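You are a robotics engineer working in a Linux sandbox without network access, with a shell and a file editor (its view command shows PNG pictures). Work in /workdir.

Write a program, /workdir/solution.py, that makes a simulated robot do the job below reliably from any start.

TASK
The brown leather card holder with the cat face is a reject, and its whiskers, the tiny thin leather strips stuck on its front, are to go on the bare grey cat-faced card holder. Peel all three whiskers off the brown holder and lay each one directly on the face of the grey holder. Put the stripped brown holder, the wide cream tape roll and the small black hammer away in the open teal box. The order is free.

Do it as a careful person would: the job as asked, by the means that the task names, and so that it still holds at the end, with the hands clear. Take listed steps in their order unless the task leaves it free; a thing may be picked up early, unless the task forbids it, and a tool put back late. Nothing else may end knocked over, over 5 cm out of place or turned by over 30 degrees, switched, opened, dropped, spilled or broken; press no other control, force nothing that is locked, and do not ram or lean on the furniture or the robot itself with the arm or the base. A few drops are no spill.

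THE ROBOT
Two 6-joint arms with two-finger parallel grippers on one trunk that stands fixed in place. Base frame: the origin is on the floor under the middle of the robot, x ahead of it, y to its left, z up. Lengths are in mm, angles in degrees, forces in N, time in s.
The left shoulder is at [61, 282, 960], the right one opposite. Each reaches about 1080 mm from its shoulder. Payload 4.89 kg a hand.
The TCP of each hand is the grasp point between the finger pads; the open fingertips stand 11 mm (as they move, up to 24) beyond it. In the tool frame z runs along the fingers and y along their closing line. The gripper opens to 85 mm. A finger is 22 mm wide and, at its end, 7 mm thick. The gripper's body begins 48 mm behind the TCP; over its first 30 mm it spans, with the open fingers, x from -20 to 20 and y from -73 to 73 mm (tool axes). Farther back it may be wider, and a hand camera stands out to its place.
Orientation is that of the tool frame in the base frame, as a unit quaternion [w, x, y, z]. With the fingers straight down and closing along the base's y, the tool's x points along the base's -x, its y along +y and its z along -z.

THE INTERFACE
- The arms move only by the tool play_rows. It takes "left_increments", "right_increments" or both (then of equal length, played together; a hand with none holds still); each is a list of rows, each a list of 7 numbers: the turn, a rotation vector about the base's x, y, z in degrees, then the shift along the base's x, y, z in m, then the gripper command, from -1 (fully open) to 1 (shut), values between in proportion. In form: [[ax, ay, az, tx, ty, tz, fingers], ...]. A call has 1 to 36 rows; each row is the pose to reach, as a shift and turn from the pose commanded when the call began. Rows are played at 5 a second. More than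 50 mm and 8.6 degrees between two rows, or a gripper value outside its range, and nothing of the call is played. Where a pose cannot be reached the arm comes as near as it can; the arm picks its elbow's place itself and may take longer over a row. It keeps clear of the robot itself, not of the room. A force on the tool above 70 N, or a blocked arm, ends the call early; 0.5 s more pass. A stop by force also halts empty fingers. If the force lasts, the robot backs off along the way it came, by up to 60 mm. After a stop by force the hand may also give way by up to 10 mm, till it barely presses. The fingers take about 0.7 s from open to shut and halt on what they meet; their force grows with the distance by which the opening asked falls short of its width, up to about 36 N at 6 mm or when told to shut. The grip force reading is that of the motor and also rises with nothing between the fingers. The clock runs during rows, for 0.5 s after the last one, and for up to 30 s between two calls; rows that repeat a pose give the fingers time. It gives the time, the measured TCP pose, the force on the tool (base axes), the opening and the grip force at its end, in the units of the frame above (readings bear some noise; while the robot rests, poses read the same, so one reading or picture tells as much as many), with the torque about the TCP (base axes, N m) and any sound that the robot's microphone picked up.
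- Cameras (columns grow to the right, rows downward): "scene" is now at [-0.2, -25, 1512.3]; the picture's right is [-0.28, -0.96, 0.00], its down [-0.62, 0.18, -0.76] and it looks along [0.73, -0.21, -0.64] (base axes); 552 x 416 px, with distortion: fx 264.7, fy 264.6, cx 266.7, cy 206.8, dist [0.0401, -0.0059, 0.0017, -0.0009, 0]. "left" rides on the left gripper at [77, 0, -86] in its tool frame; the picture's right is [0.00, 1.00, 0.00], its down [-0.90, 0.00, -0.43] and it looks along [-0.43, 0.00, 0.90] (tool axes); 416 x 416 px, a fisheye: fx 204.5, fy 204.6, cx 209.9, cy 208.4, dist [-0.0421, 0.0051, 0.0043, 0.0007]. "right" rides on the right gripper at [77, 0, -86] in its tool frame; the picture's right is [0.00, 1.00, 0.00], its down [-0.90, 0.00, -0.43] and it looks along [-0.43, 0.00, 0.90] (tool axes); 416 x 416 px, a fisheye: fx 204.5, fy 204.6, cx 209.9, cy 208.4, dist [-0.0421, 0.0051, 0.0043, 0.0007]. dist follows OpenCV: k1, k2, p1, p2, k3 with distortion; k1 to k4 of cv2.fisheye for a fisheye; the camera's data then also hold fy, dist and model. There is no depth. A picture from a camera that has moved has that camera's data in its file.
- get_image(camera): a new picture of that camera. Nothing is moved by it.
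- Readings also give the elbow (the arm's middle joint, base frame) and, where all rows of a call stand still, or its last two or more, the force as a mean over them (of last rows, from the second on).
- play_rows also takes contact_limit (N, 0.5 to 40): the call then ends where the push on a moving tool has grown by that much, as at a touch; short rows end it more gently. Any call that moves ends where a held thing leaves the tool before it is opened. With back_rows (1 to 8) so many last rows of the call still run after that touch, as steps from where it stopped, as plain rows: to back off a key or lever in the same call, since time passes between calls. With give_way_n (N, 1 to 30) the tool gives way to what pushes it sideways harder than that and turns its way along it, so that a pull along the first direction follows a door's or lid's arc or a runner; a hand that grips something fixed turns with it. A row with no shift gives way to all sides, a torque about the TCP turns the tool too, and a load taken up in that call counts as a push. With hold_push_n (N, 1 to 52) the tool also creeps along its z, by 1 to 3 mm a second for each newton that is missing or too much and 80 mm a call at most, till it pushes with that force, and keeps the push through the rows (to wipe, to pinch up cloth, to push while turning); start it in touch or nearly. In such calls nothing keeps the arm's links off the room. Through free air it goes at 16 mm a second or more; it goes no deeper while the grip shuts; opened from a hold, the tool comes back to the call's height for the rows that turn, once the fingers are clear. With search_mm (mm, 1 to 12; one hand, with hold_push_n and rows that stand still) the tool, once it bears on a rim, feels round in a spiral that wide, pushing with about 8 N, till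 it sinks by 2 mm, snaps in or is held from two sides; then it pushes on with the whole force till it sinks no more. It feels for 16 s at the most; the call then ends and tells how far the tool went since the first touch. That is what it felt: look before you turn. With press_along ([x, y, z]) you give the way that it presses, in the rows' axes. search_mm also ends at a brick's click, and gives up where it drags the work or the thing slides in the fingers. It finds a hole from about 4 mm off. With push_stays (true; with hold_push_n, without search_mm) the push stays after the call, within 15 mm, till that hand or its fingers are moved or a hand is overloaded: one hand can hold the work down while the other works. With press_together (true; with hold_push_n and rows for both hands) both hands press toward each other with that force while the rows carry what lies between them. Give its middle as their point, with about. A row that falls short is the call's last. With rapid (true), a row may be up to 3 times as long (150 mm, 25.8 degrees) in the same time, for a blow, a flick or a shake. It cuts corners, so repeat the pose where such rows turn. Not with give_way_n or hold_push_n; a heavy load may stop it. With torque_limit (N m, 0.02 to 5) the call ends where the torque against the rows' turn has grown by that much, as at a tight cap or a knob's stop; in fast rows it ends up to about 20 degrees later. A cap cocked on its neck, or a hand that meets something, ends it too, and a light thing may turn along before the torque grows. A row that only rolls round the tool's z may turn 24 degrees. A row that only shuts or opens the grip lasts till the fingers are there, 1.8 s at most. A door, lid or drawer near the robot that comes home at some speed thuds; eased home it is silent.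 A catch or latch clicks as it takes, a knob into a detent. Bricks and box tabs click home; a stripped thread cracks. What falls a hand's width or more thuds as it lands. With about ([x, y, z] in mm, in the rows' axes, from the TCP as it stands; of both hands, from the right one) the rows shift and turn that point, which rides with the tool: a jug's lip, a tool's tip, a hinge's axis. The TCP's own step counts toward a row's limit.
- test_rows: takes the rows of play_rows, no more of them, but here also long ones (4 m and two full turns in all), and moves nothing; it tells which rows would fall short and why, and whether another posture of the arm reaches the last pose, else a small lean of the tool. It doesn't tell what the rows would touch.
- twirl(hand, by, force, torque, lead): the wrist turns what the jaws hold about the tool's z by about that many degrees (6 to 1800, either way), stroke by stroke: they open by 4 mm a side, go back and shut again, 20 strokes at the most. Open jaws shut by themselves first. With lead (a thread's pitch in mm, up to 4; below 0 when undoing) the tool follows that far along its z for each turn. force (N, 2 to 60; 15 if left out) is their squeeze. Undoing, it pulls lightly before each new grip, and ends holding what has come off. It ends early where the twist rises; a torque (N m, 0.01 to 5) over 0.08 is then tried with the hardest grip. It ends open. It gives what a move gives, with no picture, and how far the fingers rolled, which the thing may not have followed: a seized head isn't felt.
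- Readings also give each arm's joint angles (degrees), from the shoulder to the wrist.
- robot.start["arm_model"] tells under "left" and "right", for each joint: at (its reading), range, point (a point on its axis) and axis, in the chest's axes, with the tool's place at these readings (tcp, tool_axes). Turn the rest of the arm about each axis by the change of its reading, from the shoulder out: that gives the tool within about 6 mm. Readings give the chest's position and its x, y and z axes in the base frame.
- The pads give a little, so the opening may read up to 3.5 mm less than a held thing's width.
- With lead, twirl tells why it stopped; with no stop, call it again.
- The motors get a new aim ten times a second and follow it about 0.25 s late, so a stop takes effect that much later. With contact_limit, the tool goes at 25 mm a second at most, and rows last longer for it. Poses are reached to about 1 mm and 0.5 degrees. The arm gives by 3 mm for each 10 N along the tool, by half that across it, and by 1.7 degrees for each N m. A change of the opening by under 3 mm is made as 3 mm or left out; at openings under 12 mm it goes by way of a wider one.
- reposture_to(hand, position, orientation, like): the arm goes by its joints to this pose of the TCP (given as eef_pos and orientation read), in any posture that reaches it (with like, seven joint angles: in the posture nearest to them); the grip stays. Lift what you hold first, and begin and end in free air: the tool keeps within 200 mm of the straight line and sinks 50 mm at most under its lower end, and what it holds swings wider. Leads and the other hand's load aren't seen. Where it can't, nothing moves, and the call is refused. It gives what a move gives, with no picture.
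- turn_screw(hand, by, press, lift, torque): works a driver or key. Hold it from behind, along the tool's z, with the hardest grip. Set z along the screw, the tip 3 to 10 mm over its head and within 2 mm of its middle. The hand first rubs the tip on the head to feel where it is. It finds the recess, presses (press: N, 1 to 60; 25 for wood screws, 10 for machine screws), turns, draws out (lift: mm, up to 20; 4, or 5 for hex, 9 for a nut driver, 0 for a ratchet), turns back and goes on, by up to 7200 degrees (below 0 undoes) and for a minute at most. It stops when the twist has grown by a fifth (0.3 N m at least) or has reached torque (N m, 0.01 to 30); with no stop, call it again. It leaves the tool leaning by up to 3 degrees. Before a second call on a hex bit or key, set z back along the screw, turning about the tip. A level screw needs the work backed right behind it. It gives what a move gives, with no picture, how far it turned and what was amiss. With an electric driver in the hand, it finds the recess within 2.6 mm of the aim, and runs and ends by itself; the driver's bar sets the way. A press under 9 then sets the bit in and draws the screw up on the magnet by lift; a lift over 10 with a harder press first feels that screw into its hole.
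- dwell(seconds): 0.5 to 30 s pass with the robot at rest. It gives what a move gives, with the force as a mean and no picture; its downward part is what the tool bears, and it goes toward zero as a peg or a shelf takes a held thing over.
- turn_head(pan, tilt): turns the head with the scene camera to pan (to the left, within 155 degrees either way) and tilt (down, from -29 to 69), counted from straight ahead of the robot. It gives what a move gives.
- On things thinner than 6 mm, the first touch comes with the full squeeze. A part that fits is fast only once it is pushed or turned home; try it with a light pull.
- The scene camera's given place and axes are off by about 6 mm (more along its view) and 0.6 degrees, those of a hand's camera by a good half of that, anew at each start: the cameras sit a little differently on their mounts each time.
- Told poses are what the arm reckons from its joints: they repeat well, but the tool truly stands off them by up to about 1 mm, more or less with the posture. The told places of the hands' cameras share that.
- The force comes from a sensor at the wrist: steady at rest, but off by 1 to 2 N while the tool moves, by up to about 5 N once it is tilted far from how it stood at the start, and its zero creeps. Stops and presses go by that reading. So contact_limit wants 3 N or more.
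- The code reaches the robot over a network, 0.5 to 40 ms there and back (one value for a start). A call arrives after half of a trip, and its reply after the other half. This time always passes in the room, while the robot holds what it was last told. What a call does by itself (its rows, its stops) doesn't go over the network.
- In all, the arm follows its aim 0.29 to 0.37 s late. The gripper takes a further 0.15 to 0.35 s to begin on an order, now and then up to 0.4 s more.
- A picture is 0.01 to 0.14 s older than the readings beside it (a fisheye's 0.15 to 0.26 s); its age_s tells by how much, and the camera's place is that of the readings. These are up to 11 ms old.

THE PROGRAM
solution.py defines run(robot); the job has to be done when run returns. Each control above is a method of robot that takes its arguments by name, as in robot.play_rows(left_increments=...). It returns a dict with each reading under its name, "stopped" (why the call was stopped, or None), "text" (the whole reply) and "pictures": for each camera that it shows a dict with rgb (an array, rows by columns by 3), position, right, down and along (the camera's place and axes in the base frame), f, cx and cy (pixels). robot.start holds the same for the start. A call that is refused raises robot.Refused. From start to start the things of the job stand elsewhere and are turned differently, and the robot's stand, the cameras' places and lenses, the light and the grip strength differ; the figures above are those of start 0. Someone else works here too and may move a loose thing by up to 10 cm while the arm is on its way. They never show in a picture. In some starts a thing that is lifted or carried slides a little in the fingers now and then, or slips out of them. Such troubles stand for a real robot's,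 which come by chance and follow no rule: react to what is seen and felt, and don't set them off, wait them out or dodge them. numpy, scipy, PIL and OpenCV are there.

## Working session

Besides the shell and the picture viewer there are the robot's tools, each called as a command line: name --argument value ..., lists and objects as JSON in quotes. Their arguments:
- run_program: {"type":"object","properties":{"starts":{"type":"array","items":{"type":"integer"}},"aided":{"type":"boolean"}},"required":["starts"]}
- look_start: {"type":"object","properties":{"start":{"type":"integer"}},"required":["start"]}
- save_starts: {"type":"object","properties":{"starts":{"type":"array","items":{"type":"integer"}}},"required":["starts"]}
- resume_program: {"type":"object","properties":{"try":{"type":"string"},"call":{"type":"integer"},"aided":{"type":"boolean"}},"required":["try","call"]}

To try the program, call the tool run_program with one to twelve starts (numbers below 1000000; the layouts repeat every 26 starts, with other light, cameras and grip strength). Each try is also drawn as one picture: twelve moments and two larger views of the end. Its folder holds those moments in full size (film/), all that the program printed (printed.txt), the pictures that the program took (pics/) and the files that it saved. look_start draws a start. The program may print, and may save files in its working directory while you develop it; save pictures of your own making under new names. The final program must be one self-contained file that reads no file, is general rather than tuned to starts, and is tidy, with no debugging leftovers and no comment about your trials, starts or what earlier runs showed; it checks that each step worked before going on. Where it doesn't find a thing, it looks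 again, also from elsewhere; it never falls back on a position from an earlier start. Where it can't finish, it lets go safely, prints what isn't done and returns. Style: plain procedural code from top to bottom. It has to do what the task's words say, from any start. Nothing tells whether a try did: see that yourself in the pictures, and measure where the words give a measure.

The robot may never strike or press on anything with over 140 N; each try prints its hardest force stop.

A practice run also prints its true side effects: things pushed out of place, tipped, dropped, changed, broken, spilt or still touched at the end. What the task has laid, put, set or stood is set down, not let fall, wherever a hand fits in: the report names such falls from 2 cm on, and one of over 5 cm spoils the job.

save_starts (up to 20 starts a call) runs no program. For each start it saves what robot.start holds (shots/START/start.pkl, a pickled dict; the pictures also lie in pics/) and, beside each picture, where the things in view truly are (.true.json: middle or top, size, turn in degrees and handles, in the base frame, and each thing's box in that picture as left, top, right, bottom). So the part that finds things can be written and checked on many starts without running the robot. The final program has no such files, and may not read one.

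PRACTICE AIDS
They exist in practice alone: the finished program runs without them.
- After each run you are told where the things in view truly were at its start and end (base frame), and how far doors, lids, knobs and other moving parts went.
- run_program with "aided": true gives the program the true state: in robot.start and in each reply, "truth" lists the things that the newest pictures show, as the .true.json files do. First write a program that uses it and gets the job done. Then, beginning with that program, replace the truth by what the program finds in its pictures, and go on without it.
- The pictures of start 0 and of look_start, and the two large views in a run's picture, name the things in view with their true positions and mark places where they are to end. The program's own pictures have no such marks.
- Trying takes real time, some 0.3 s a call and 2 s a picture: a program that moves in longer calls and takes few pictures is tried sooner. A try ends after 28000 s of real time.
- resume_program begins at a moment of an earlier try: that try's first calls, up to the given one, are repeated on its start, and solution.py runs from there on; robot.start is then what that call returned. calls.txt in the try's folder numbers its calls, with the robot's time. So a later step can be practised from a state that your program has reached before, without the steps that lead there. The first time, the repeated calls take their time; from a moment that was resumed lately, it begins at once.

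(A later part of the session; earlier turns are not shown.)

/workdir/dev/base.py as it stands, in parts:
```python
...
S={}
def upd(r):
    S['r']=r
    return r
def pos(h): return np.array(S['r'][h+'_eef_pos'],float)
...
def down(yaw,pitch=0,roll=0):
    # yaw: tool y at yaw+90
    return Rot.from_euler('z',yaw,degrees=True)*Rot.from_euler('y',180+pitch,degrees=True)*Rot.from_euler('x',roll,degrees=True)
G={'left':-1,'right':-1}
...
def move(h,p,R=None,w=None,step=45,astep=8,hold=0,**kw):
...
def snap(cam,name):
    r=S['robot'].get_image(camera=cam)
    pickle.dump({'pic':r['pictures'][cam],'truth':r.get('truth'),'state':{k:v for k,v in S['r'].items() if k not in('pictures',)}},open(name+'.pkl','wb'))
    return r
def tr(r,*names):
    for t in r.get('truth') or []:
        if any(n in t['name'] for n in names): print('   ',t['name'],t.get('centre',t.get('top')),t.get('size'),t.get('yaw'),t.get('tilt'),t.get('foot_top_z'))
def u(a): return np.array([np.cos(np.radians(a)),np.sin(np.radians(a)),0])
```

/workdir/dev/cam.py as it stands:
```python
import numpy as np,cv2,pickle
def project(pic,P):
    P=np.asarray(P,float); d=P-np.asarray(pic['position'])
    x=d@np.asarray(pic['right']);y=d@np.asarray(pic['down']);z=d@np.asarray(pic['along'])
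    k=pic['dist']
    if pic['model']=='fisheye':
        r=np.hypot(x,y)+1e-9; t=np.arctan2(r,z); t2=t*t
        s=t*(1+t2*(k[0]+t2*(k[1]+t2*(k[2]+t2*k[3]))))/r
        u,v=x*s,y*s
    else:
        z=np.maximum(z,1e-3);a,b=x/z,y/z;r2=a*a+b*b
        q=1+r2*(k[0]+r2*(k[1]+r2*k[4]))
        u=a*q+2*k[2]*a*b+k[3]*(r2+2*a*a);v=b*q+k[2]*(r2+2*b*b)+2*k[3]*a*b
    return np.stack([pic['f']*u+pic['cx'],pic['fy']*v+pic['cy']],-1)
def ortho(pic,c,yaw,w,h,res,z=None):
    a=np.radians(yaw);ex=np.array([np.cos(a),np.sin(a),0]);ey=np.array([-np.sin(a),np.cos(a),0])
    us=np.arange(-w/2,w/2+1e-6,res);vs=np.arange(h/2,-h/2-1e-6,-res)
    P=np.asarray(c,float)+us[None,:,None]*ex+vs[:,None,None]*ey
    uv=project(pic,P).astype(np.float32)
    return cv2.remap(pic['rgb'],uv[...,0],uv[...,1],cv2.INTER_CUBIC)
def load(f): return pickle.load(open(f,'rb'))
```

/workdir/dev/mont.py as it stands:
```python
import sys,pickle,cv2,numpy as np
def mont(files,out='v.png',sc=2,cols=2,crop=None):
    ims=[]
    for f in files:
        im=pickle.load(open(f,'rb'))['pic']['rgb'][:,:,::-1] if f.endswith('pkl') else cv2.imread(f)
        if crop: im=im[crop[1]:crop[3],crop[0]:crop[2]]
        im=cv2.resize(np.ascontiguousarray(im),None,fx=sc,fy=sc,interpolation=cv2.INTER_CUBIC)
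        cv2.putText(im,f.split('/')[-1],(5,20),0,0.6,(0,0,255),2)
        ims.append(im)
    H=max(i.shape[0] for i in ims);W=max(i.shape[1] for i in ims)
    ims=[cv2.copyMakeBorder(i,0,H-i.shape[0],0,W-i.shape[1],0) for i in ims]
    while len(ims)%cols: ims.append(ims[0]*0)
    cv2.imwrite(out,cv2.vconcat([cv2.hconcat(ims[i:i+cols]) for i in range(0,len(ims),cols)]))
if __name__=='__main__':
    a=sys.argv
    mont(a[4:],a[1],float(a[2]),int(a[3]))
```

run_program --starts '[0]' --aided true

```text
start 0: the program ran to its end; ended at 26 s after 24 calls; force stops 0; side effects: none; picture: runs/004_start0/film.png
truly, at the start (base frame, mm): cat card holder middle [720.0, -13.0, 753.0], turned -59.0 degrees; brown cat holder middle [609.0, 114.0, 753.0], turned -45.0 degrees; double-sided tape roll middle [773.0, 143.0, 762.0], turned -45.0 degrees; small hammer middle [910.0, -201.0, 758.0], turned -134.0 degrees; folded leather liner sheet middle [684.0, 378.0, 759.0], its own corners [[446.0, 404.0, 758.0], [448.0, 400.0, 757.0], [664.0, 616.0, 757.0], [661.0, 619.0, 759.0]], 52% lying open; folded faux leather middle [697.0, 373.0, 758.0], its own corners [[565.0, 293.0, 761.0], [447.0, 399.0, 754.0], [664.0, 616.0, 755.0], [661.0, 619.0, 761.0]], 59% lying open; faux leather sheet middle [695.0, 377.0, 753.0], its own corners [[462.0, 408.0, 753.0], [722.0, 136.0, 753.0], [928.0, 352.0, 753.0], [667.0, 613.0, 753.0]], 100% lying open; faux leather sheet middle [695.0, 376.0, 751.0], its own corners [[463.0, 409.0, 751.0], [722.0, 132.0, 751.0], [930.0, 350.0, 751.0], [667.0, 613.0, 751.0]], 100% lying open; leather offcut middle [502.0, 249.0, 751.0], turned -45.0 degrees; leather offcut middle [498.0, 238.0, 752.0], turned -45.0 degrees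; leather offcut middle [483.0, 236.0, 752.0], turned -45.0 degrees; leather offcut middle [487.0, 220.0, 752.0], turned -45.0 degrees; leather offcut middle [457.0, 280.0, 751.0], turned -45.0 degrees; leather offcut middle [463.0, 223.0, 750.0], turned -45.0 degrees; leather offcut middle [445.0, 244.0, 751.0], turned -45.0 degrees; tape liner scrap middle [431.0, 245.0, 752.0], turned -45.0 degrees
truly, at the end (base frame, mm): crooked brown whisker middle [615.0, 82.0, 756.0], turned 3.0 degrees; cat card holder middle [720.0, -13.0, 753.0], turned -59.0 degrees; brown whisker middle [593.0, 134.0, 756.0], turned -67.0 degrees; brown whisker middle [579.0, 120.0, 756.0], turned 157.0 degrees; brown cat holder middle [609.0, 115.0, 753.0], turned -45.0 degrees; double-sided tape roll middle [773.0, 143.0, 762.0], turned -45.0 degrees; small hammer middle [910.0, -201.0, 758.0], turned -134.0 degrees; brown nose middle [604.0, 109.0, 755.0], turned -45.0 degrees; tape liner scrap middle [503.0, 218.0, 751.0], turned -44.0 degrees; leather offcut middle [487.0, 220.0, 752.0], turned -45.0 degrees; leather sliver middle [454.0, 179.0, 750.0], turned -45.0 degrees; leather sliver middle [482.0, 223.0, 755.0], turned -45.0 degrees; leather offcut middle [498.0, 238.0, 752.0], turned -45.0 degrees; leather sliver middle [449.0, 186.0, 751.0], turned -45.0 degrees; leather sliver middle [449.0, 187.0, 750.0], turned -45.0 degrees; leather offcut middle [502.0, 249.0, 751.0], turned -45.0 degrees
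truly, parts that move: table drawer slides from 0 (shut) to 280 (open) mm: 0 at the start, 0 to 0 on the way, 0 at the end
 -67.0 0 [754.0, 758.0]
    brown whisker [579.0, 120.0, 756.0] [26.0, 5.0, 3.0] 157.0 0 [754.0, 758.0]
    brown cat holder [609.0, 115.0, 753.0] [102.0, 75.0, 7.0] -45.0 0 [750.0, 757.0]
move left [614.8  82.  782.1] -> [614.5, 81.9, 781.2] F [-0.1, -0.1, 0.0] w 0.0 25.9 stopped in row 3 (left hand): the held thing left the tool; the commanded pose is now the measured one t 19.7
    cat card holder [720.0, -13.0, 753.0] [102.0, 75.0, 7.0] -59.0 0 [750.0, 757.0]
    brown whisker [593.0, 134.0, 756.0] [26.0, 5.0, 3.0] -67.0 0 [754.0, 758.0]
    brown whisker [579.0, 120.0, 756.0] [26.0, 5.0, 3.0] 157.0 0 [754.0, 758.0]
    brown cat holder [609.0, 115.0, 753.0] [102.0, 75.0, 7.0] -45.0 0 [750.0, 757.0]
move left [614.5  81.9 783.2] -> [614.9, 82.4, 783.3] F [0.0, -0.1, -0.6] w 0.0 25.8 None t 21.1
    cat card holder [720.0, -13.0, 753.0] [102.0, 75.0, 7.0] -59.0 0 [750.0, 757.0]
    brown whisker [593.0, 134.0, 756.0] [26.0, 5.0, 3.0] -67.0 0 [754.0, 758.0]
    brown whisker [579.0, 120.0, 756.0] [26.0, 5.0, 3.0] 157.0 0 [754.0, 758.0]
    brown cat holder [609.0, 115.0, 753.0] [102.0, 75.0, 7.0] -45.0 0 [750.0, 757.0]
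move left [614.9  82.4 785.3] -> [614.9, 81.9, 785.3] F [0.3, 0.5, -0.4] w 0.0 25.6 None t 22.4
    cat card holder [720.0, -13.0, 753.0] [102.0, 75.0, 7.0] -59.0 0 [750.0, 757.0]
    brown whisker [593.0, 134.0, 756.0] [26.0, 5.0, 3.0] -67.0 0 [754.0, 758.0]
    brown whisker [579.0, 120.0, 756.0] [26.0, 5.0, 3.0] 157.0 0 [754.0, 758.0]
    brown cat holder [609.0, 115.0, 753.0] [102.0, 75.0, 7.0] -45.0 0 [750.0, 757.0]
move left [614.9  81.9 787.3] -> [614.7, 82.0, 787.4] F [-0.5, 0.2, 0.0] w 0.0 25.5 None t 23.8
    cat card holder [720.0, -13.0, 753.0] [102.0, 75.0, 7.0] -59.0 0 [750.0, 757.0]
    brown whisker [593.0, 134.0, 756.0] [26.0, 5.0, 3.0] -67.0 0 [754.0, 758.0]
    brown whisker [579.0, 120.0, 756.0] [26.0, 5.0, 3.0] 157.0 0 [754.0, 758.0]
    brown cat holder [609.0, 115.0, 753.0] [102.0, 75.0, 7.0] -45.0 0 [750.0, 757.0]
move left [614.7  82.  817.4] -> [614.6, 82.4, 817.2] F [0.2, -0.1, -0.4] w 0.0 25.6 None t 26.1
    crooked brown whisker [615.0, 82.0, 756.0] [26.0, 5.0, 3.0] 3.0 0 [754.0, 758.0]
    cat card holder [720.0, -13.0, 753.0] [102.0, 75.0, 7.0] -59.0 0 [750.0, 757.0]
    brown whisker [593.0, 134.0, 756.0] [26.0, 5.0, 3.0] -67.0 0 [754.0, 758.0]
    brown whisker [579.0, 120.0, 756.0] [26.0, 5.0, 3.0] 157.0 0 [754.0, 758.0]
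    brown cat holder [609.0, 115.0, 753.0] [102.0, 75.0, 7.0] -45.0 0 [750.0, 757.0]
```

```bash
cd /workdir; R=runs/004_start0; grep -E '^move|^\[|crooked' $R/printed.txt | cut -c1-220;  python3 dev/mont.py v.png 1.3 3 $R/{a,b,c,d,e,g}.pkl; cat $R/calls.txt
```

```text
move left [609. 114. 907.] -> [608.5, 114.2, 906.9] F [0.3, 0.1, -0.2] w 85.2 0.1 None t 1.9
move left [613.2 117.  786. ] -> [613.6, 117.3, 786.2] F [0.4, 0.2, -0.7] w 85.2 0.0 None t 4.3
    crooked brown whisker [615.0, 82.0, 756.0] [26.0, 5.0, 3.0] 3.0 0 [754.0, 758.0]
move left [650.   83.8 786. ] -> [649.7, 83.6, 785.9] F [-1.5, -0.2, -0.9] w 85.2 0.0 None t 7.4
move left [615.  82. 806.] -> [615.2, 82.0, 806.0] F [-0.1, 0.0, -0.3] w 14.5 0.1 None t 10.0
move left [615.  82. 786.] -> [615.5, 82.1, 786.3] F [-0.1, 0.5, -0.1] w 14.5 0.1 None t 10.9
move left [615.  82. 771.] -> [615.1, 82.1, 778.2] F [-0.2, 0.1, 0.7] w 14.5 0.1 stopped in row 11 (left hand): the force on the tool changed by as much as was asked; the commanded pose now lies on the row's line, as far
[615.1, 82.1, 778.2] [-0.6, 0.1, 0.3]
move left [615.1  82.1 779. ] -> [615.4, 82.1, 779.3] F [-0.3, 0.2, 0.5] w 14.5 0.0 None t 16.1
move left [615.4  82.1 779.3] -> [614.8, 82.0, 780.1] F [-1.5, 0.7, 3.4] w 0.0 26.3 None t 18.6
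move left [614.8  82.  782.1] -> [614.5, 81.9, 781.2] F [-0.1, -0.1, 0.0] w 0.0 25.9 stopped in row 3 (left hand): the held thing left the tool; the commanded pose is now the measured one t 19.7
move left [614.5  81.9 783.2] -> [614.9, 82.4, 783.3] F [0.0, -0.1, -0.6] w 0.0 25.8 None t 21.1
move left [614.9  82.4 785.3] -> [614.9, 81.9, 785.3] F [0.3, 0.5, -0.4] w 0.0 25.6 None t 22.4
move left [614.9  81.9 787.3] -> [614.7, 82.0, 787.4] F [-0.5, 0.2, 0.0] w 0.0 25.5 None t 23.8
move left [614.7  82.  817.4] -> [614.6, 82.4, 817.2] F [0.2, -0.1, -0.4] w 0.0 25.6 None t 26.1
    crooked brown whisker [615.0, 82.0, 756.0] [26.0, 5.0, 3.0] 3.0 0 [754.0, 758.0]
1 1.9 s play_rows
2 4.3 s play_rows
3 4.3 s get_image
4 7.4 s play_rows
5 7.5 s get_image
6 10.0 s play_rows
7 10.9 s play_rows
8 10.9 s get_image
9 13.7 s play_rows
10 13.7 s get_image
11 14.7 s dwell
12 16.1 s play_rows
13 18.6 s play_rows
14 18.6 s get_image
15 19.7 s play_rows
16 19.7 s get_image
17 21.1 s play_rows
18 21.1 s get_image
19 22.4 s play_rows
20 22.5 s get_image
21 23.8 s play_rows
22 23.8 s get_image
23 26.1 s play_rows
24 26.2 s get_image
```

View /workdir/v.png

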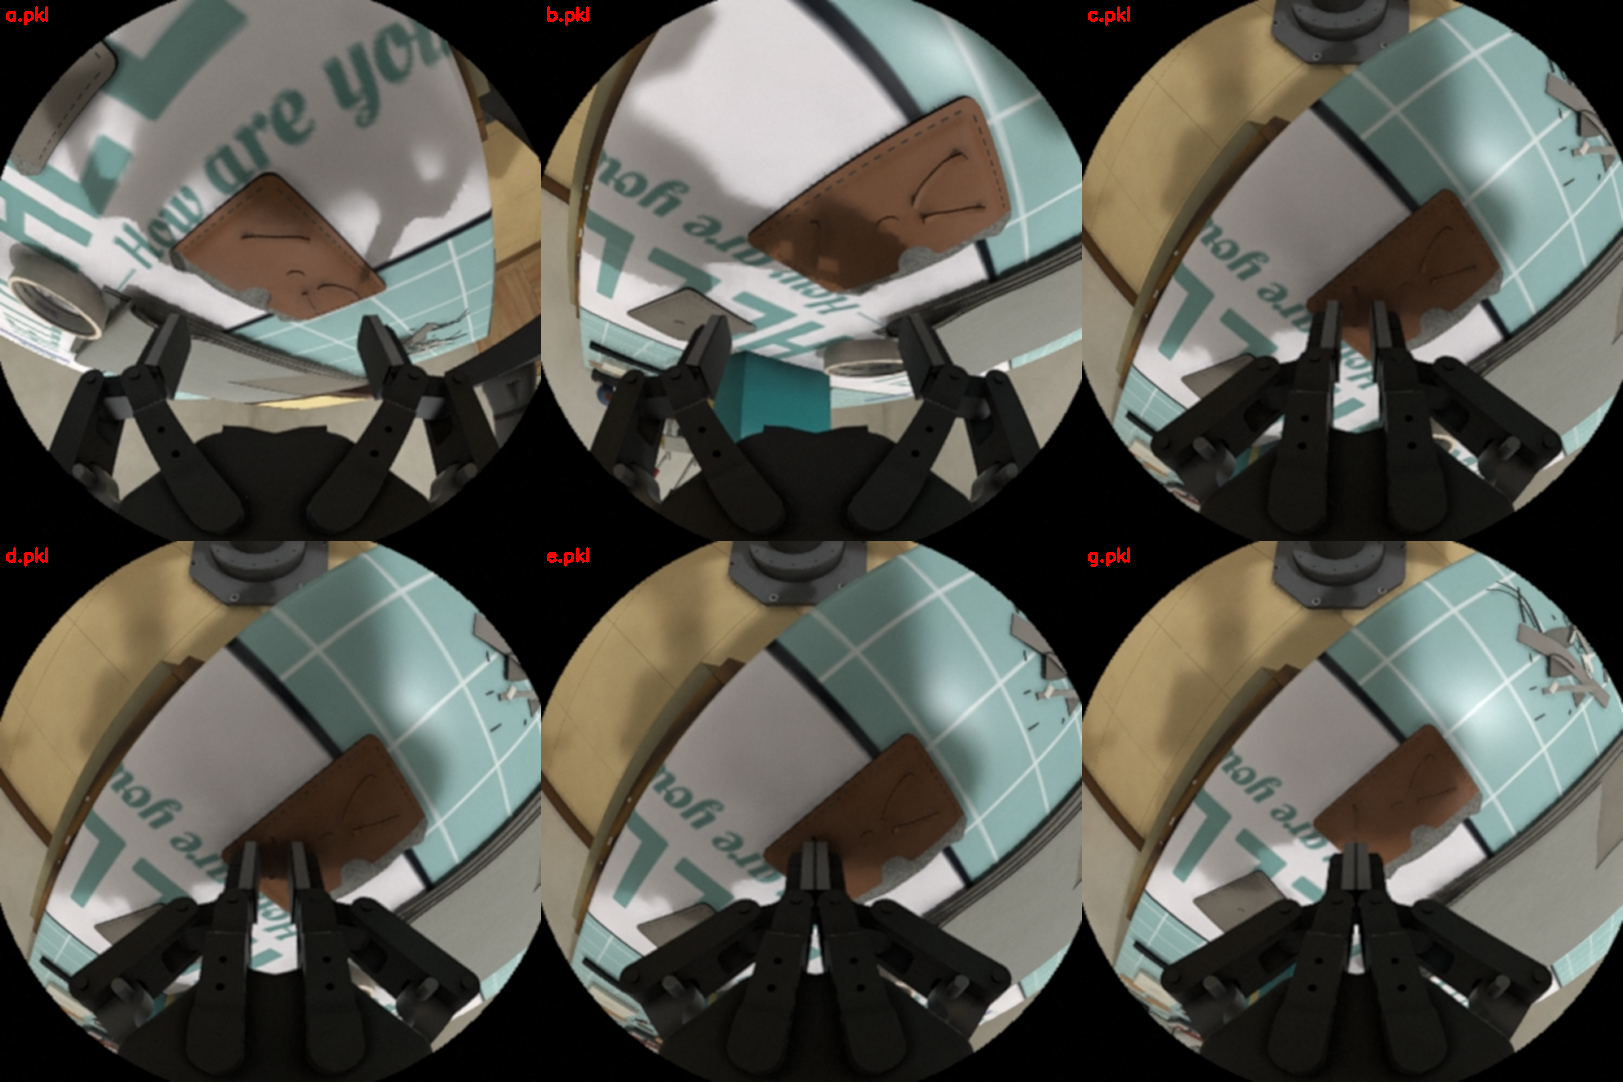

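```bash
cd /workdir; cat > dev/e3.py <<'EOF'
def run(robot):
    S['robot']=robot; upd(robot.start)
    B=np.array([609,114,757.]);Gy=np.array([720,-13,757.])
    r=move('left',B+[0,0,150],down(45))
    W=np.array([615,82,756.])
    move('left',W+u(93)*55+[0,0,60],down(93,-48))
    move('left',W+u(93)*60+[0,0,38],down(93,-48),contact_limit=4); r=snap('left','a')
    move('left',W+u(93)*30+[0,0,38],down(93,-48),contact_limit=4); r=snap('left','b')
    move('left',W+u(93)*90+[0,0,38],down(93,-48),contact_limit=4); r=snap('left','c')
    move('left',W+u(93)*90+[0,0,70],down(93,-48))
    move('left',W+u(-40)*70+[0,0,70],down(-40,-45))
    move('left',W+u(-40)*60+[0,0,38],down(-40,-45),contact_limit=4); r=snap('left','d')
    move('left',W+u(-40)*20+[0,0,38],down(-40,-45),contact_limit=4); r=snap('left','e')
    move('left',B+u(-45)*35+[0,0,30],down(-45,-30),contact_limit=4); r=snap('left','f')
EOF
cat dev/base.py dev/e3.py > solution.py
```

```text
(no output)
```

run_program --starts '[0]'

```text
start 0: the program ran to its end; ended at 23 s after 16 calls; force stops 0; side effects: none; picture: runs/005_start0/film.png
truly, at the start (base frame, mm): cat card holder middle [720.0, -13.0, 753.0], turned -59.0 degrees; brown cat holder middle [609.0, 114.0, 753.0], turned -45.0 degrees; double-sided tape roll middle [773.0, 143.0, 762.0], turned -45.0 degrees; small hammer middle [910.0, -201.0, 758.0], turned -134.0 degrees; folded leather liner sheet middle [684.0, 378.0, 759.0], its own corners [[446.0, 404.0, 758.0], [448.0, 400.0, 757.0], [664.0, 616.0, 757.0], [661.0, 619.0, 759.0]], 52% lying open; folded faux leather middle [697.0, 373.0, 758.0], its own corners [[565.0, 293.0, 761.0], [447.0, 399.0, 754.0], [664.0, 616.0, 755.0], [661.0, 619.0, 761.0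]], 59% lying open; faux leather sheet middle [695.0, 377.0, 753.0], its own corners [[462.0, 408.0, 753.0], [722.0, 136.0, 753.0], [928.0, 352.0, 753.0], [667.0, 613.0, 753.0]], 100% lying open; faux leather sheet middle [695.0, 376.0, 751.0], its own corners [[463.0, 409.0, 751.0], [722.0, 132.0, 751.0], [930.0, 350.0, 751.0], [667.0, 613.0, 751.0]], 100% lying open; leather offcut middle [502.0, 249.0, 751.0], turned -45.0 degrees; leather offcut middle [498.0, 238.0, 752.0], turned -45.0 degrees; leather offcut middle [483.0, 236.0, 752.0], turned -45.0 degrees; leather offcut middle [487.0, 220.0, 752.0], turned -45.0 degrees; leather offcut middle [457.0, 280.0, 751.0], turned -45.0 degrees; leather offcut middle [463.0, 223.0, 750.0], turned -45.0 degrees; leather offcut middle [445.0, 244.0, 751.0], turned -45.0 degrees; tape liner scrap middle [431.0, 245.0, 752.0], turned -45.0 degrees
truly, at the end (base frame, mm): crooked brown whisker middle [615.0, 82.0, 756.0], turned 3.0 degrees; cat card holder middle [720.0, -13.0, 753.0], turned -59.0 degrees; brown whisker middle [593.0, 134.0, 756.0], turned -67.0 degrees; brown whisker middle [579.0, 120.0, 756.0], turned 157.0 degrees; brown cat holder middle [609.0, 114.0, 753.0], turned -45.0 degrees; double-sided tape roll middle [773.0, 143.0, 762.0], turned -45.0 degrees; small hammer middle [910.0, -201.0, 758.0], turned -134.0 degrees; brown nose middle [604.0, 109.0, 755.0], turned -45.0 degrees; leather offcut middle [487.0, 220.0, 752.0], turned -45.0 degrees; leather offcut middle [498.0, 238.0, 752.0], turned -45.0 degrees; leather offcut middle [502.0, 249.0, 751.0], turned -45.0 degrees; leather sliver middle [449.0, 187.0, 750.0], turned -45.0 degrees; leather offcut middle [483.0, 236.0, 752.0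], turned -45.0 degrees; leather offcut middle [463.0, 223.0, 750.0], turned -45.0 degrees; table drawer middle [775.0, -35.0, 651.0], slid to 0.0 (shut 0.0, open 280.0); leather offcut middle [445.0, 244.0, 751.0], turned -45.0 degrees
truly, parts that move: table drawer slides from 0 (shut) to 280 (open) mm: 0 at the start, 0 to 0 on the way, 0 at the end
move left [609. 114. 907.] -> [608.5, 114.0, 907.2] F [0.0, 0.4, -0.1] w 85.2 0.1 None t 2.0
move left [612.1 136.9 816. ] -> [612.3, 136.6, 816.1] F [1.3, 0.2, -2.0] w 85.2 0.2 None t 4.5
move left [611.9 141.9 794. ] -> [612.5, 142.5, 794.4] F [0.7, 0.9, -1.6] w 85.2 0.0 None t 6.3
move left [613.4 112.  794. ] -> [612.7, 111.6, 793.5] F [1.0, 0.5, -2.0] w 85.2 0.0 None t 8.3
move left [610.3 171.9 794. ] -> [610.9, 172.2, 794.2] F [0.8, 0.3, -1.5] w 85.2 0.1 None t 11.5
move left [610.3 171.9 826. ] -> [610.2, 171.8, 825.5] F [0.4, 0.1, -1.6] w 85.2 0.0 None t 12.4
move left [668.6  37.  826. ] -> [668.2, 37.1, 826.6] F [-2.8, -1.3, -1.7] w 85.2 0.1 None t 16.6
move left [661.   43.4 794. ] -> [661.2, 43.1, 793.5] F [-2.0, -1.2, -0.8] w 85.2 0.1 None t 18.6
move left [630.3  69.1 794. ] -> [629.8, 69.0, 794.0] F [-2.4, -0.8, -0.9] w 85.2 0.1 None t 21.0
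move left [633.7  89.3 787. ] -> [634.1, 89.8, 787.2] F [-1.3, 0.0, -0.3] w 85.2 0.1 None t 22.6
```

```bash
cd /workdir; R=$(ls -d runs/* | tail -1);  python3 dev/mont.py v.png 1.3 3 $R/{a,b,c,d,e,f}.pkl
```

```text
(no output)
```

View /workdir/v.png

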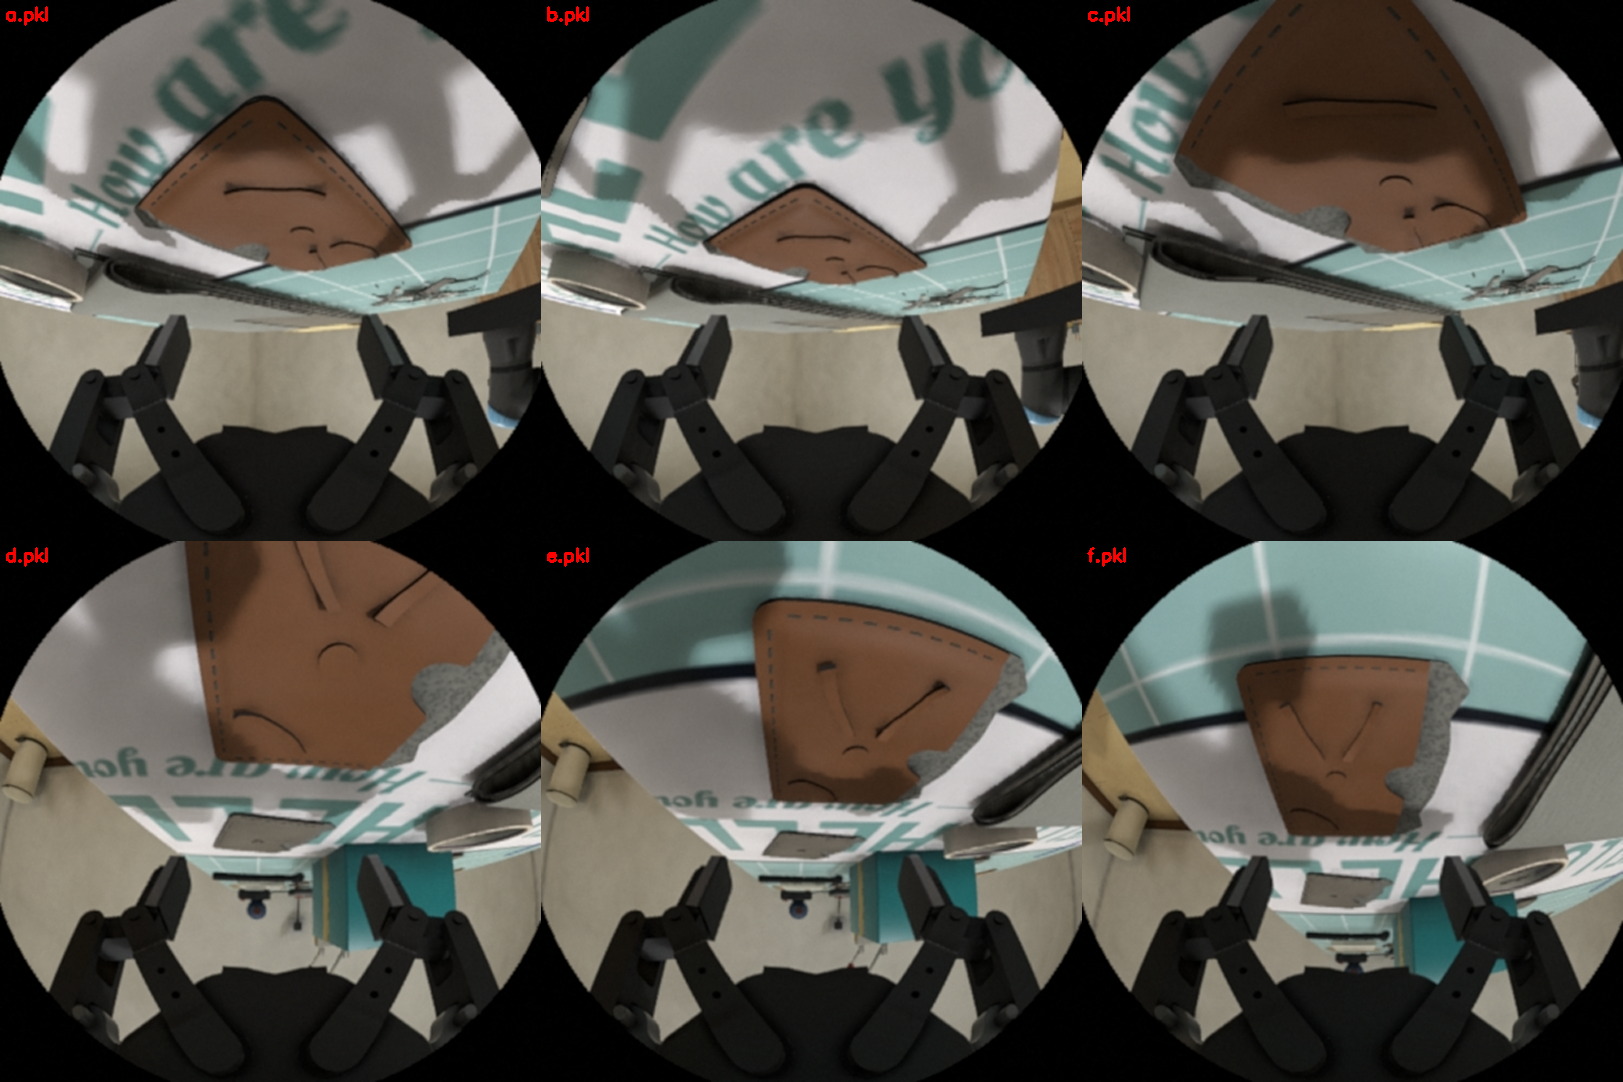

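```bash
cd /workdir; python3 -c "
import sys;sys.path.insert(0,'dev')
from cam import *
ims=[]
for n in 'abcd':
    p=load(f'runs/005_start0/{n}.pkl')['pic']
    print(p['position'])
    o=ortho(p,[615,82,754.5],3,40,24,0.05)
    o=np.ascontiguousarray(np.clip(o.astype(float)*2.2,0,255).astype(np.uint8)[...,::-1])
    for k in range(0,801,100): cv2.line(o,(k,0),(k,480),(0,255,0),1)
    for k in range(40,481,100): cv2.line(o,(0,k),(800,k),(0,255,0),1)
    ims.append(o)
cv2.imwrite('v.png',cv2.vconcat([cv2.hconcat(ims[:2]),cv2.hconcat(ims[2:])]))
"
```

```text
[617.6  27.5 795.1]
[617.5  -3.2 794.4]
[615.6  57.2 795.2]
[572.3 117.8 800.5]
```

View /workdir/v.png

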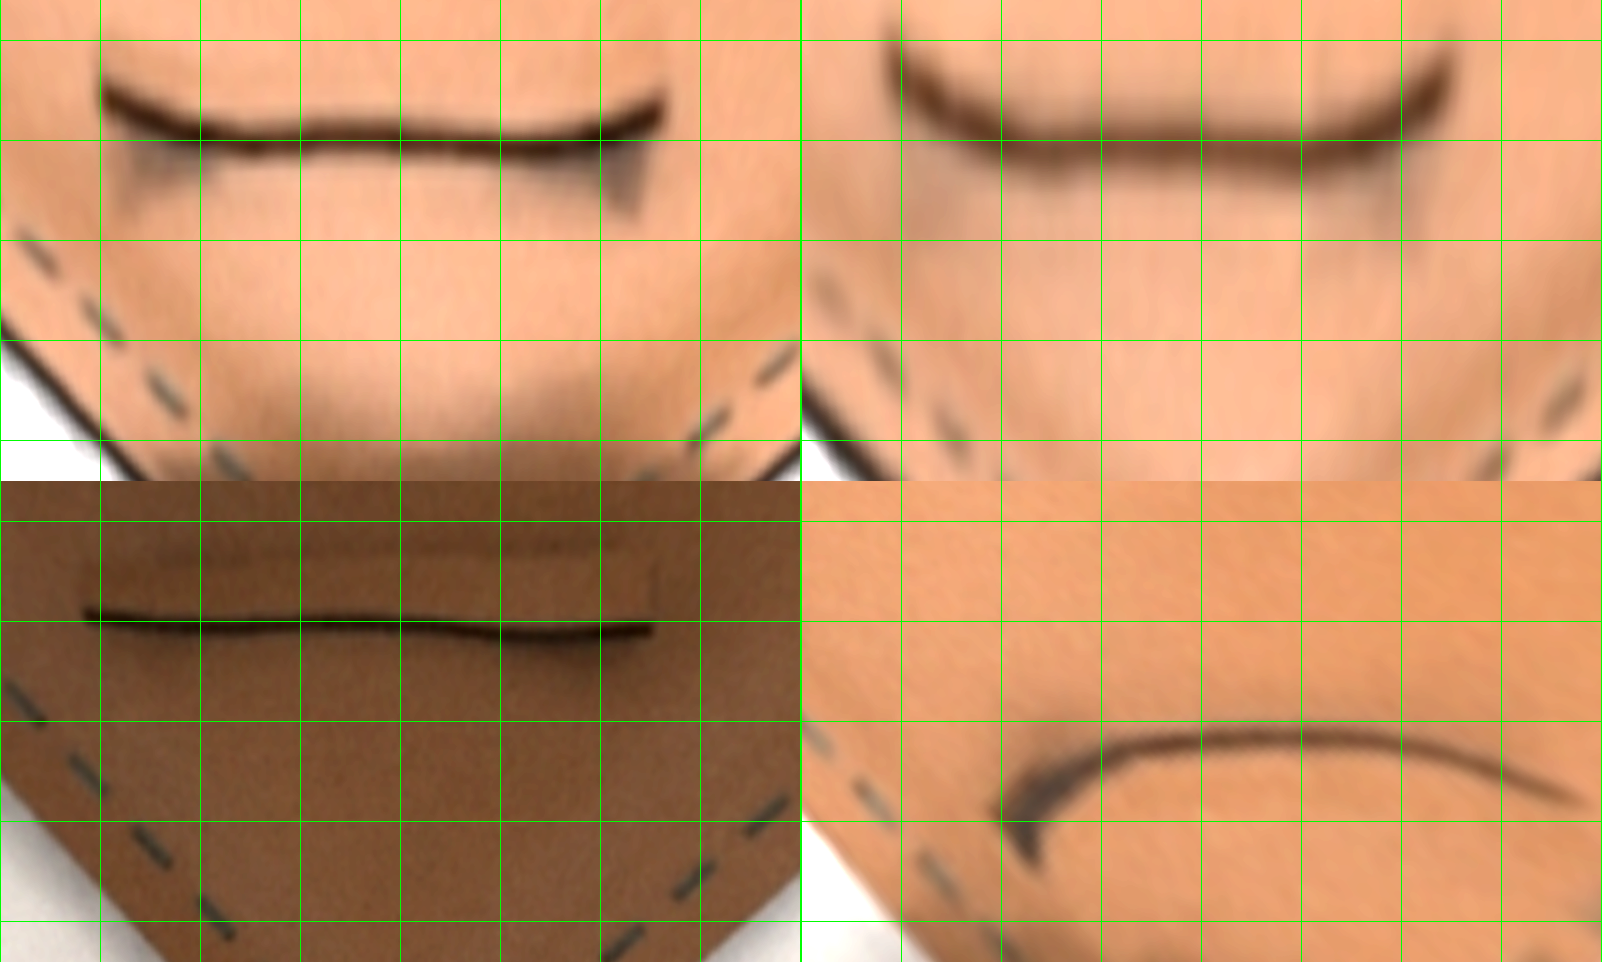

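```bash
cd /workdir; grep -A22 'stopped in row 11' runs/004_start0/printed.txt | cut -c1-600 | head -30; cat > dev/e4.py <<'EOF'
def things(r,name): return [t for t in r.get('truth') or [] if name in t['name']]
def st(tag,h='left'):
    r=S['r'];print('   ',tag,r[h+'_eef_pos'],r[h+'_wrist_force'],r[h+'_wrist_torque'],r[h+'_width'],r[h+'_grip_force'])
def run(robot):
    S['robot']=robot; upd(robot.start)
    B=np.array([609,114,757.]);Gy=np.array([720,-13,757.])
    r=move('left',B+[0,0,100],down(0))
    n=0;slot=0
    for push,off in [(2,0),(5,0),(2,9),(5,9),(1,14),(3,14),(10,0),(10,9)]:
        n+=1
        move('left',B+[0,0,60],down(0),w=85,hold=3); r=snap('left','s%d'%n); tr(r,'whisk','holder','nose')
        hb=things(r,'brown cat holder')[0]; B=np.array(hb['centre'])+[0,0,4]
        ws=[t for t in things(r,'whisker') if np.linalg.norm(np.array(t['centre'])-B)<60]
        if not ws: break
        t=ws[0]; W=np.array(t['centre']); yaw=(t['yaw']+90)%180-90
        a=u(yaw); 
        if a@(W-B)<0:a=-a
        W=W+a*off
        print('TRY',push,off,t['name'])
        move('left',W+[0,0,40],down(yaw),w=14,hold=4)
        move('left',W+[0,0,27],down(yaw))
        move('left',W+[0,0,15],down(yaw),step=1,contact_limit=3)
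        r=upd(robot.play_rows(left_increments=[[0,0,0,0,0,0,G['left']]]*6,hold_push_n=push)); st('push'); print(r['stopped'])
        G['left']=1
        r=upd(robot.play_rows(left_increments=[[0,0,0,0,0,0,1]]*6)); st('shut')
        r=snap('left','c%d'%n); tr(r,'whisk','brown cat')
        r=move('left',pos('left')+[0,0,5],step=0.5,hold=2)
        r=move('left',pos('left')+[0,0,10],step=1,hold=2);r=snap('left','l%d'%n); tr(r,'whisk','brown cat')
        hb=things(r,'brown cat holder')[0]
        if hb['centre'][2]>756:
            print('HOLDER LIFTED')
            move('left',pos('left')+[0,0,20],step=2,hold=2);r=snap('left','m%d'%n); tr(r,'whisk','brown cat')
            move('left',pos('left')+[0,0,-35],step=2,contact_limit=3)
            move('left',pos('left'),w=14,hold=4)
            move('left',pos('left')+[0,0,20],step=4)
            continue
        if len([t for t in things(r,'whisker') if t['centre'][2]<760 and np.linalg.norm(np.array(t['centre'])-B)<60])<len(ws):
            print('PEELED')
            move('left',pos('left')+[0,0,30])
            P=Gy+u(31)*(slot*12-18)+u(-59)*(slot%2*40-20);slot+=1
            move('left',P+[0,0,60],down(-59));r=snap('left','t%d'%n); tr(r,'whisk')
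            move('left',P+[0,0,30]);move('left',P+[0,0,15],step=1,contact_limit=3)
            move('left',pos('left'),w=14,hold=4)
            move('left',pos('left')+[0,0,30],step=4);r=snap('left','p%d'%n); tr(r,'whisk')
EOF
cat dev/base.py dev/e4.py > solution.py
```

```text
move left [615.  82. 771.] -> [615.1, 82.1, 778.2] F [-0.2, 0.1, 0.7] w 14.5 0.1 stopped in row 11 (left hand): the force on the tool changed by as much as was asked; the commanded pose now lies on the row's line, as far along as the tool got t 13.7
time_s: 13.7
left_eef_pos: [615.1, 82.1, 778.2]
left_orientation: [-0.001, -0.029, 1.0, -0.001]
left_wrist_force: [-0.2, 0.1, 0.7]
left_wrist_torque: [0.01, -0.04, 0.03]
left_width: 14.5
left_grip_force: 0.1
left_joint angles: [19.4, 37.5, 0.0, 97.5, 134.9, 89.9, 22.7]
left_elbow: [302.1, 326.9, 1297.1]
right_eef_pos: [585.0, -204.0, 1060.3]
right_orientation: [0.0, -0.001, 1.0, 0.0]
right_wrist_force: [-0.1, -0.4, 0.4]
right_wrist_torque: [0.05, -0.02, 0.02]
right_width: 85.2
right_grip_force: 0.0
right_joint angles: [8.7, 9.1, 0.0, 92.2, 101.3, 90.0, 8.7]
right_elbow: [126.0, -403.0, 1380.1]
left joints allow a turn about the tool's z of: [190.0, -150.0]
chest position: [-0.0, -0.2, 960.2]
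chest axes: [[1.0, 0.0, 0.0], [0.0, 1.0, 0.0], [0.0, 0.0, 1.0]]
head pan, tilt: [-16.2, 40.1]
stopped in row 11 (left hand): the force on the tool changed by as much as was asked; the commanded pose now lies on the row's line, as far along as the tool got
[615.1, 82.1, 778.2] [-0.6, 0.1, 0.3]
move left [615.1  82.1 779. ] -> [615.4, 82.1, 779.3] F [-0.3, 0.2, 0.5] w 14.5 0.0 None t 16.1
move left [615.4  82.1 779.3] -> [614.8, 82.0, 780.1] F [-1.5, 0.7, 3.4] w 0.0 26.3 None t 18.6
    cat card holder [720.0, -13.0, 753.0] [102.0, 75.0, 7.0] -59.0 0 [750.0, 757.0]
    brown whisker [593.0, 134.0, 756.0] [26.0, 5.0, 3.0] -67.0 0 [754.0, 758.0]
    brown whisker [579.0, 120.0, 756.0] [26.0, 5.0, 3.0] 157.0 0 [754.0, 758.0]
    brown cat holder [609.0, 115.0, 753.0] [102.0, 75.0, 7.0] -45.0 0 [750.0, 757.0]
```

run_program --starts '[0]' --aided true

```text
start 0: the program ran to its end; ended at 95 s after 60 calls; force stops 0; side effects: none; picture: runs/006_start0/film.png
truly, at the start (base frame, mm): cat card holder middle [720.0, -13.0, 753.0], turned -59.0 degrees; brown cat holder middle [609.0, 114.0, 753.0], turned -45.0 degrees; double-sided tape roll middle [773.0, 143.0, 762.0], turned -45.0 degrees; small hammer middle [910.0, -201.0, 758.0], turned -134.0 degrees; folded leather liner sheet middle [684.0, 378.0, 759.0], its own corners [[446.0, 404.0, 758.0], [448.0, 400.0, 757.0], [664.0, 616.0, 757.0], [661.0, 619.0, 759.0]], 52% lying open; folded faux leather middle [697.0, 373.0, 758.0], its own corners [[565.0, 293.0, 761.0], [447.0, 399.0, 754.0], [664.0, 616.0, 755.0], [661.0, 619.0, 761.0]], 59% lying open; faux leather sheet middle [695.0, 377.0, 753.0], its own corners [[462.0, 408.0, 753.0], [722.0, 136.0, 753.0], [928.0,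 352.0, 753.0], [667.0, 613.0, 753.0]], 100% lying open; faux leather sheet middle [695.0, 376.0, 751.0], its own corners [[463.0, 409.0, 751.0], [722.0, 132.0, 751.0], [930.0, 350.0, 751.0], [667.0, 613.0, 751.0]], 100% lying open; leather offcut middle [502.0, 249.0, 751.0], turned -45.0 degrees; leather offcut middle [498.0, 238.0, 752.0], turned -45.0 degrees; leather offcut middle [483.0, 236.0, 752.0], turned -45.0 degrees; leather offcut middle [487.0, 220.0, 752.0], turned -45.0 degrees; leather offcut middle [457.0, 280.0, 751.0], turned -45.0 degrees; leather offcut middle [463.0, 223.0, 750.0], turned -45.0 degrees; leather offcut middle [445.0, 244.0, 751.0], turned -45.0 degrees; tape liner scrap middle [431.0, 245.0, 752.0], turned -45.0 degrees
truly, at the end (base frame, mm): cat card holder middle [721.0, -13.0, 753.0], turned -59.0 degrees; brown cat holder middle [609.0, 113.0, 753.0], turned -45.0 degrees; double-sided tape roll middle [773.0, 143.0, 762.0], turned -45.0 degrees; small hammer middle [910.0, -201.0, 758.0], turned -134.0 degrees; brown nose middle [603.0, 108.0, 755.0], turned -45.0 degrees; tape liner scrap middle [503.0, 218.0, 751.0], turned -44.0 degrees; leather offcut middle [487.0, 220.0, 752.0], turned -45.0 degrees; leather offcut middle [498.0, 238.0, 752.0], turned -45.0 degrees; leather sliver middle [482.0, 223.0, 755.0], turned -45.0 degrees; leather offcut middle [502.0, 249.0, 751.0], turned -45.0 degrees; leather sliver middle [454.0, 179.0, 750.0], turned -45.0 degrees; leather sliver middle [449.0, 186.0, 751.0], turned -45.0 degrees; leather offcut middle [483.0, 236.0, 752.0], turned -45.0 degrees; leather sliver middle [449.0, 187.0, 750.0], turned -45.0 degrees; leather offcut middle [463.0, 223.0, 750.0], turned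 -45.0 degrees; leather crumb middle [446.0, 217.0, 750.0], turned -45.0 degrees
truly, parts that move: table drawer slides from 0 (shut) to 280 (open) mm: 0 at the start, 0 to 0 on the way, 0 at the end
[750.0, 757.0]
    brown nose [604.0, 108.0, 755.0] [9.0, 8.0, 1.0] -44.0 0 [754.0, 755.0]
TRY 2 9 brown whisker
move left [570.7 122.4 796. ] -> [571.0, 122.1, 796.1] F [0.3, 0.1, 0.0] w 14.5 0.1 None t 67.5
move left [570.7 122.4 783. ] -> [570.3, 122.3, 783.0] F [-0.3, 0.3, -0.3] w 14.5 0.0 None t 68.4
move left [570.7 122.4 771. ] -> [570.4, 122.3, 778.1] F [-0.3, 0.2, 1.1] w 14.5 0.0 stopped in row 9 (left hand): the force on the tool changed by as much as was asked; the commanded pose now lies on the row's line, as far along as the tool got t 70.6
    push [570.4, 122.3, 778.0] [-0.4, 0.2, 3.0] [0.01, -0.02, 0.02] 14.5 0.0
None
    shut [570.3, 122.4, 778.6] [-1.3, 0.3, 4.5] [0.03, -0.05, 0.0] 3.2 30.3
    brown cat holder [609.0, 113.0, 753.0] [102.0, 75.0, 7.0] -45.0 0 [750.0, 757.0]
move left [570.3 122.4 783.6] -> [570.3, 122.3, 782.3] F [0.1, -0.5, -0.3] w 3.2 30.2 None t 78.2
move left [570.3 122.3 792.3] -> [570.5, 122.2, 792.4] F [-0.1, -0.3, -0.5] w 3.2 29.9 None t 81.3
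    crooked brown whisker [694.0, -5.0, 756.0] [26.0, 5.0, 3.0] -58.0 0 [754.0, 757.0]
    brown cat holder [609.0, 113.0, 753.0] [102.0, 75.0, 7.0] -45.0 0 [750.0, 757.0]
PEELED
move left [570.5 122.2 822.4] -> [570.5, 122.2, 822.3] F [-0.1, 0.7, -0.3] w 3.2 30.4 None t 82.3
move left [714.8   7.2 817. ] -> [714.7, 7.1, 817.0] F [0.0, 0.2, -0.2] w 3.2 30.5 None t 84.0
    crooked brown whisker [694.0, -5.0, 756.0] [26.0, 5.0, 3.0] -58.0 0 [754.0, 757.0]
move left [714.8   7.2 787. ] -> [714.8, 7.3, 787.1] F [-0.5, 0.6, -0.2] w 3.2 30.3 None t 85.0
move left [714.8   7.2 772. ] -> [715.0, 7.2, 778.9] F [0.2, 0.2, 0.8] w 3.2 30.1 stopped in row 12 (left hand): the force on the tool changed by as much as was asked; the commanded pose now lies on the row's line, as far along as the tool got t 87.9
move left [715.    7.2 778.9] -> [714.9, 7.2, 779.3] F [0.0, 0.3, 1.2] w 13.9 0.0 None t 90.0
move left [714.9   7.2 809.3] -> [715.1, 7.1, 808.4] F [0.0, -0.4, -1.0] w 13.9 0.1 None t 92.3
    crooked brown whisker [696.0, -4.0, 756.0] [26.0, 5.0, 3.0] -58.0 0 [754.0, 757.0]
    brown whisker [724.0, 2.0, 756.0] [26.0, 5.0, 3.0] 137.0 0 [754.0, 757.0]
move left [609. 114. 817.] -> [608.3, 114.2, 817.9] F [0.2, 0.2, -0.6] w 85.2 0.1 None t 95.3
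    cat card holder [721.0, -13.0, 753.0] [102.0, 75.0, 7.0] -59.0 0 [750.0, 757.0]
    brown cat holder [609.0, 113.0, 753.0] [102.0, 75.0, 7.0] -45.0 0 [750.0, 757.0]
    brown nose [603.0, 108.0, 755.0] [9.0, 8.0, 1.0] -45.0 0 [754.0, 755.0]
```

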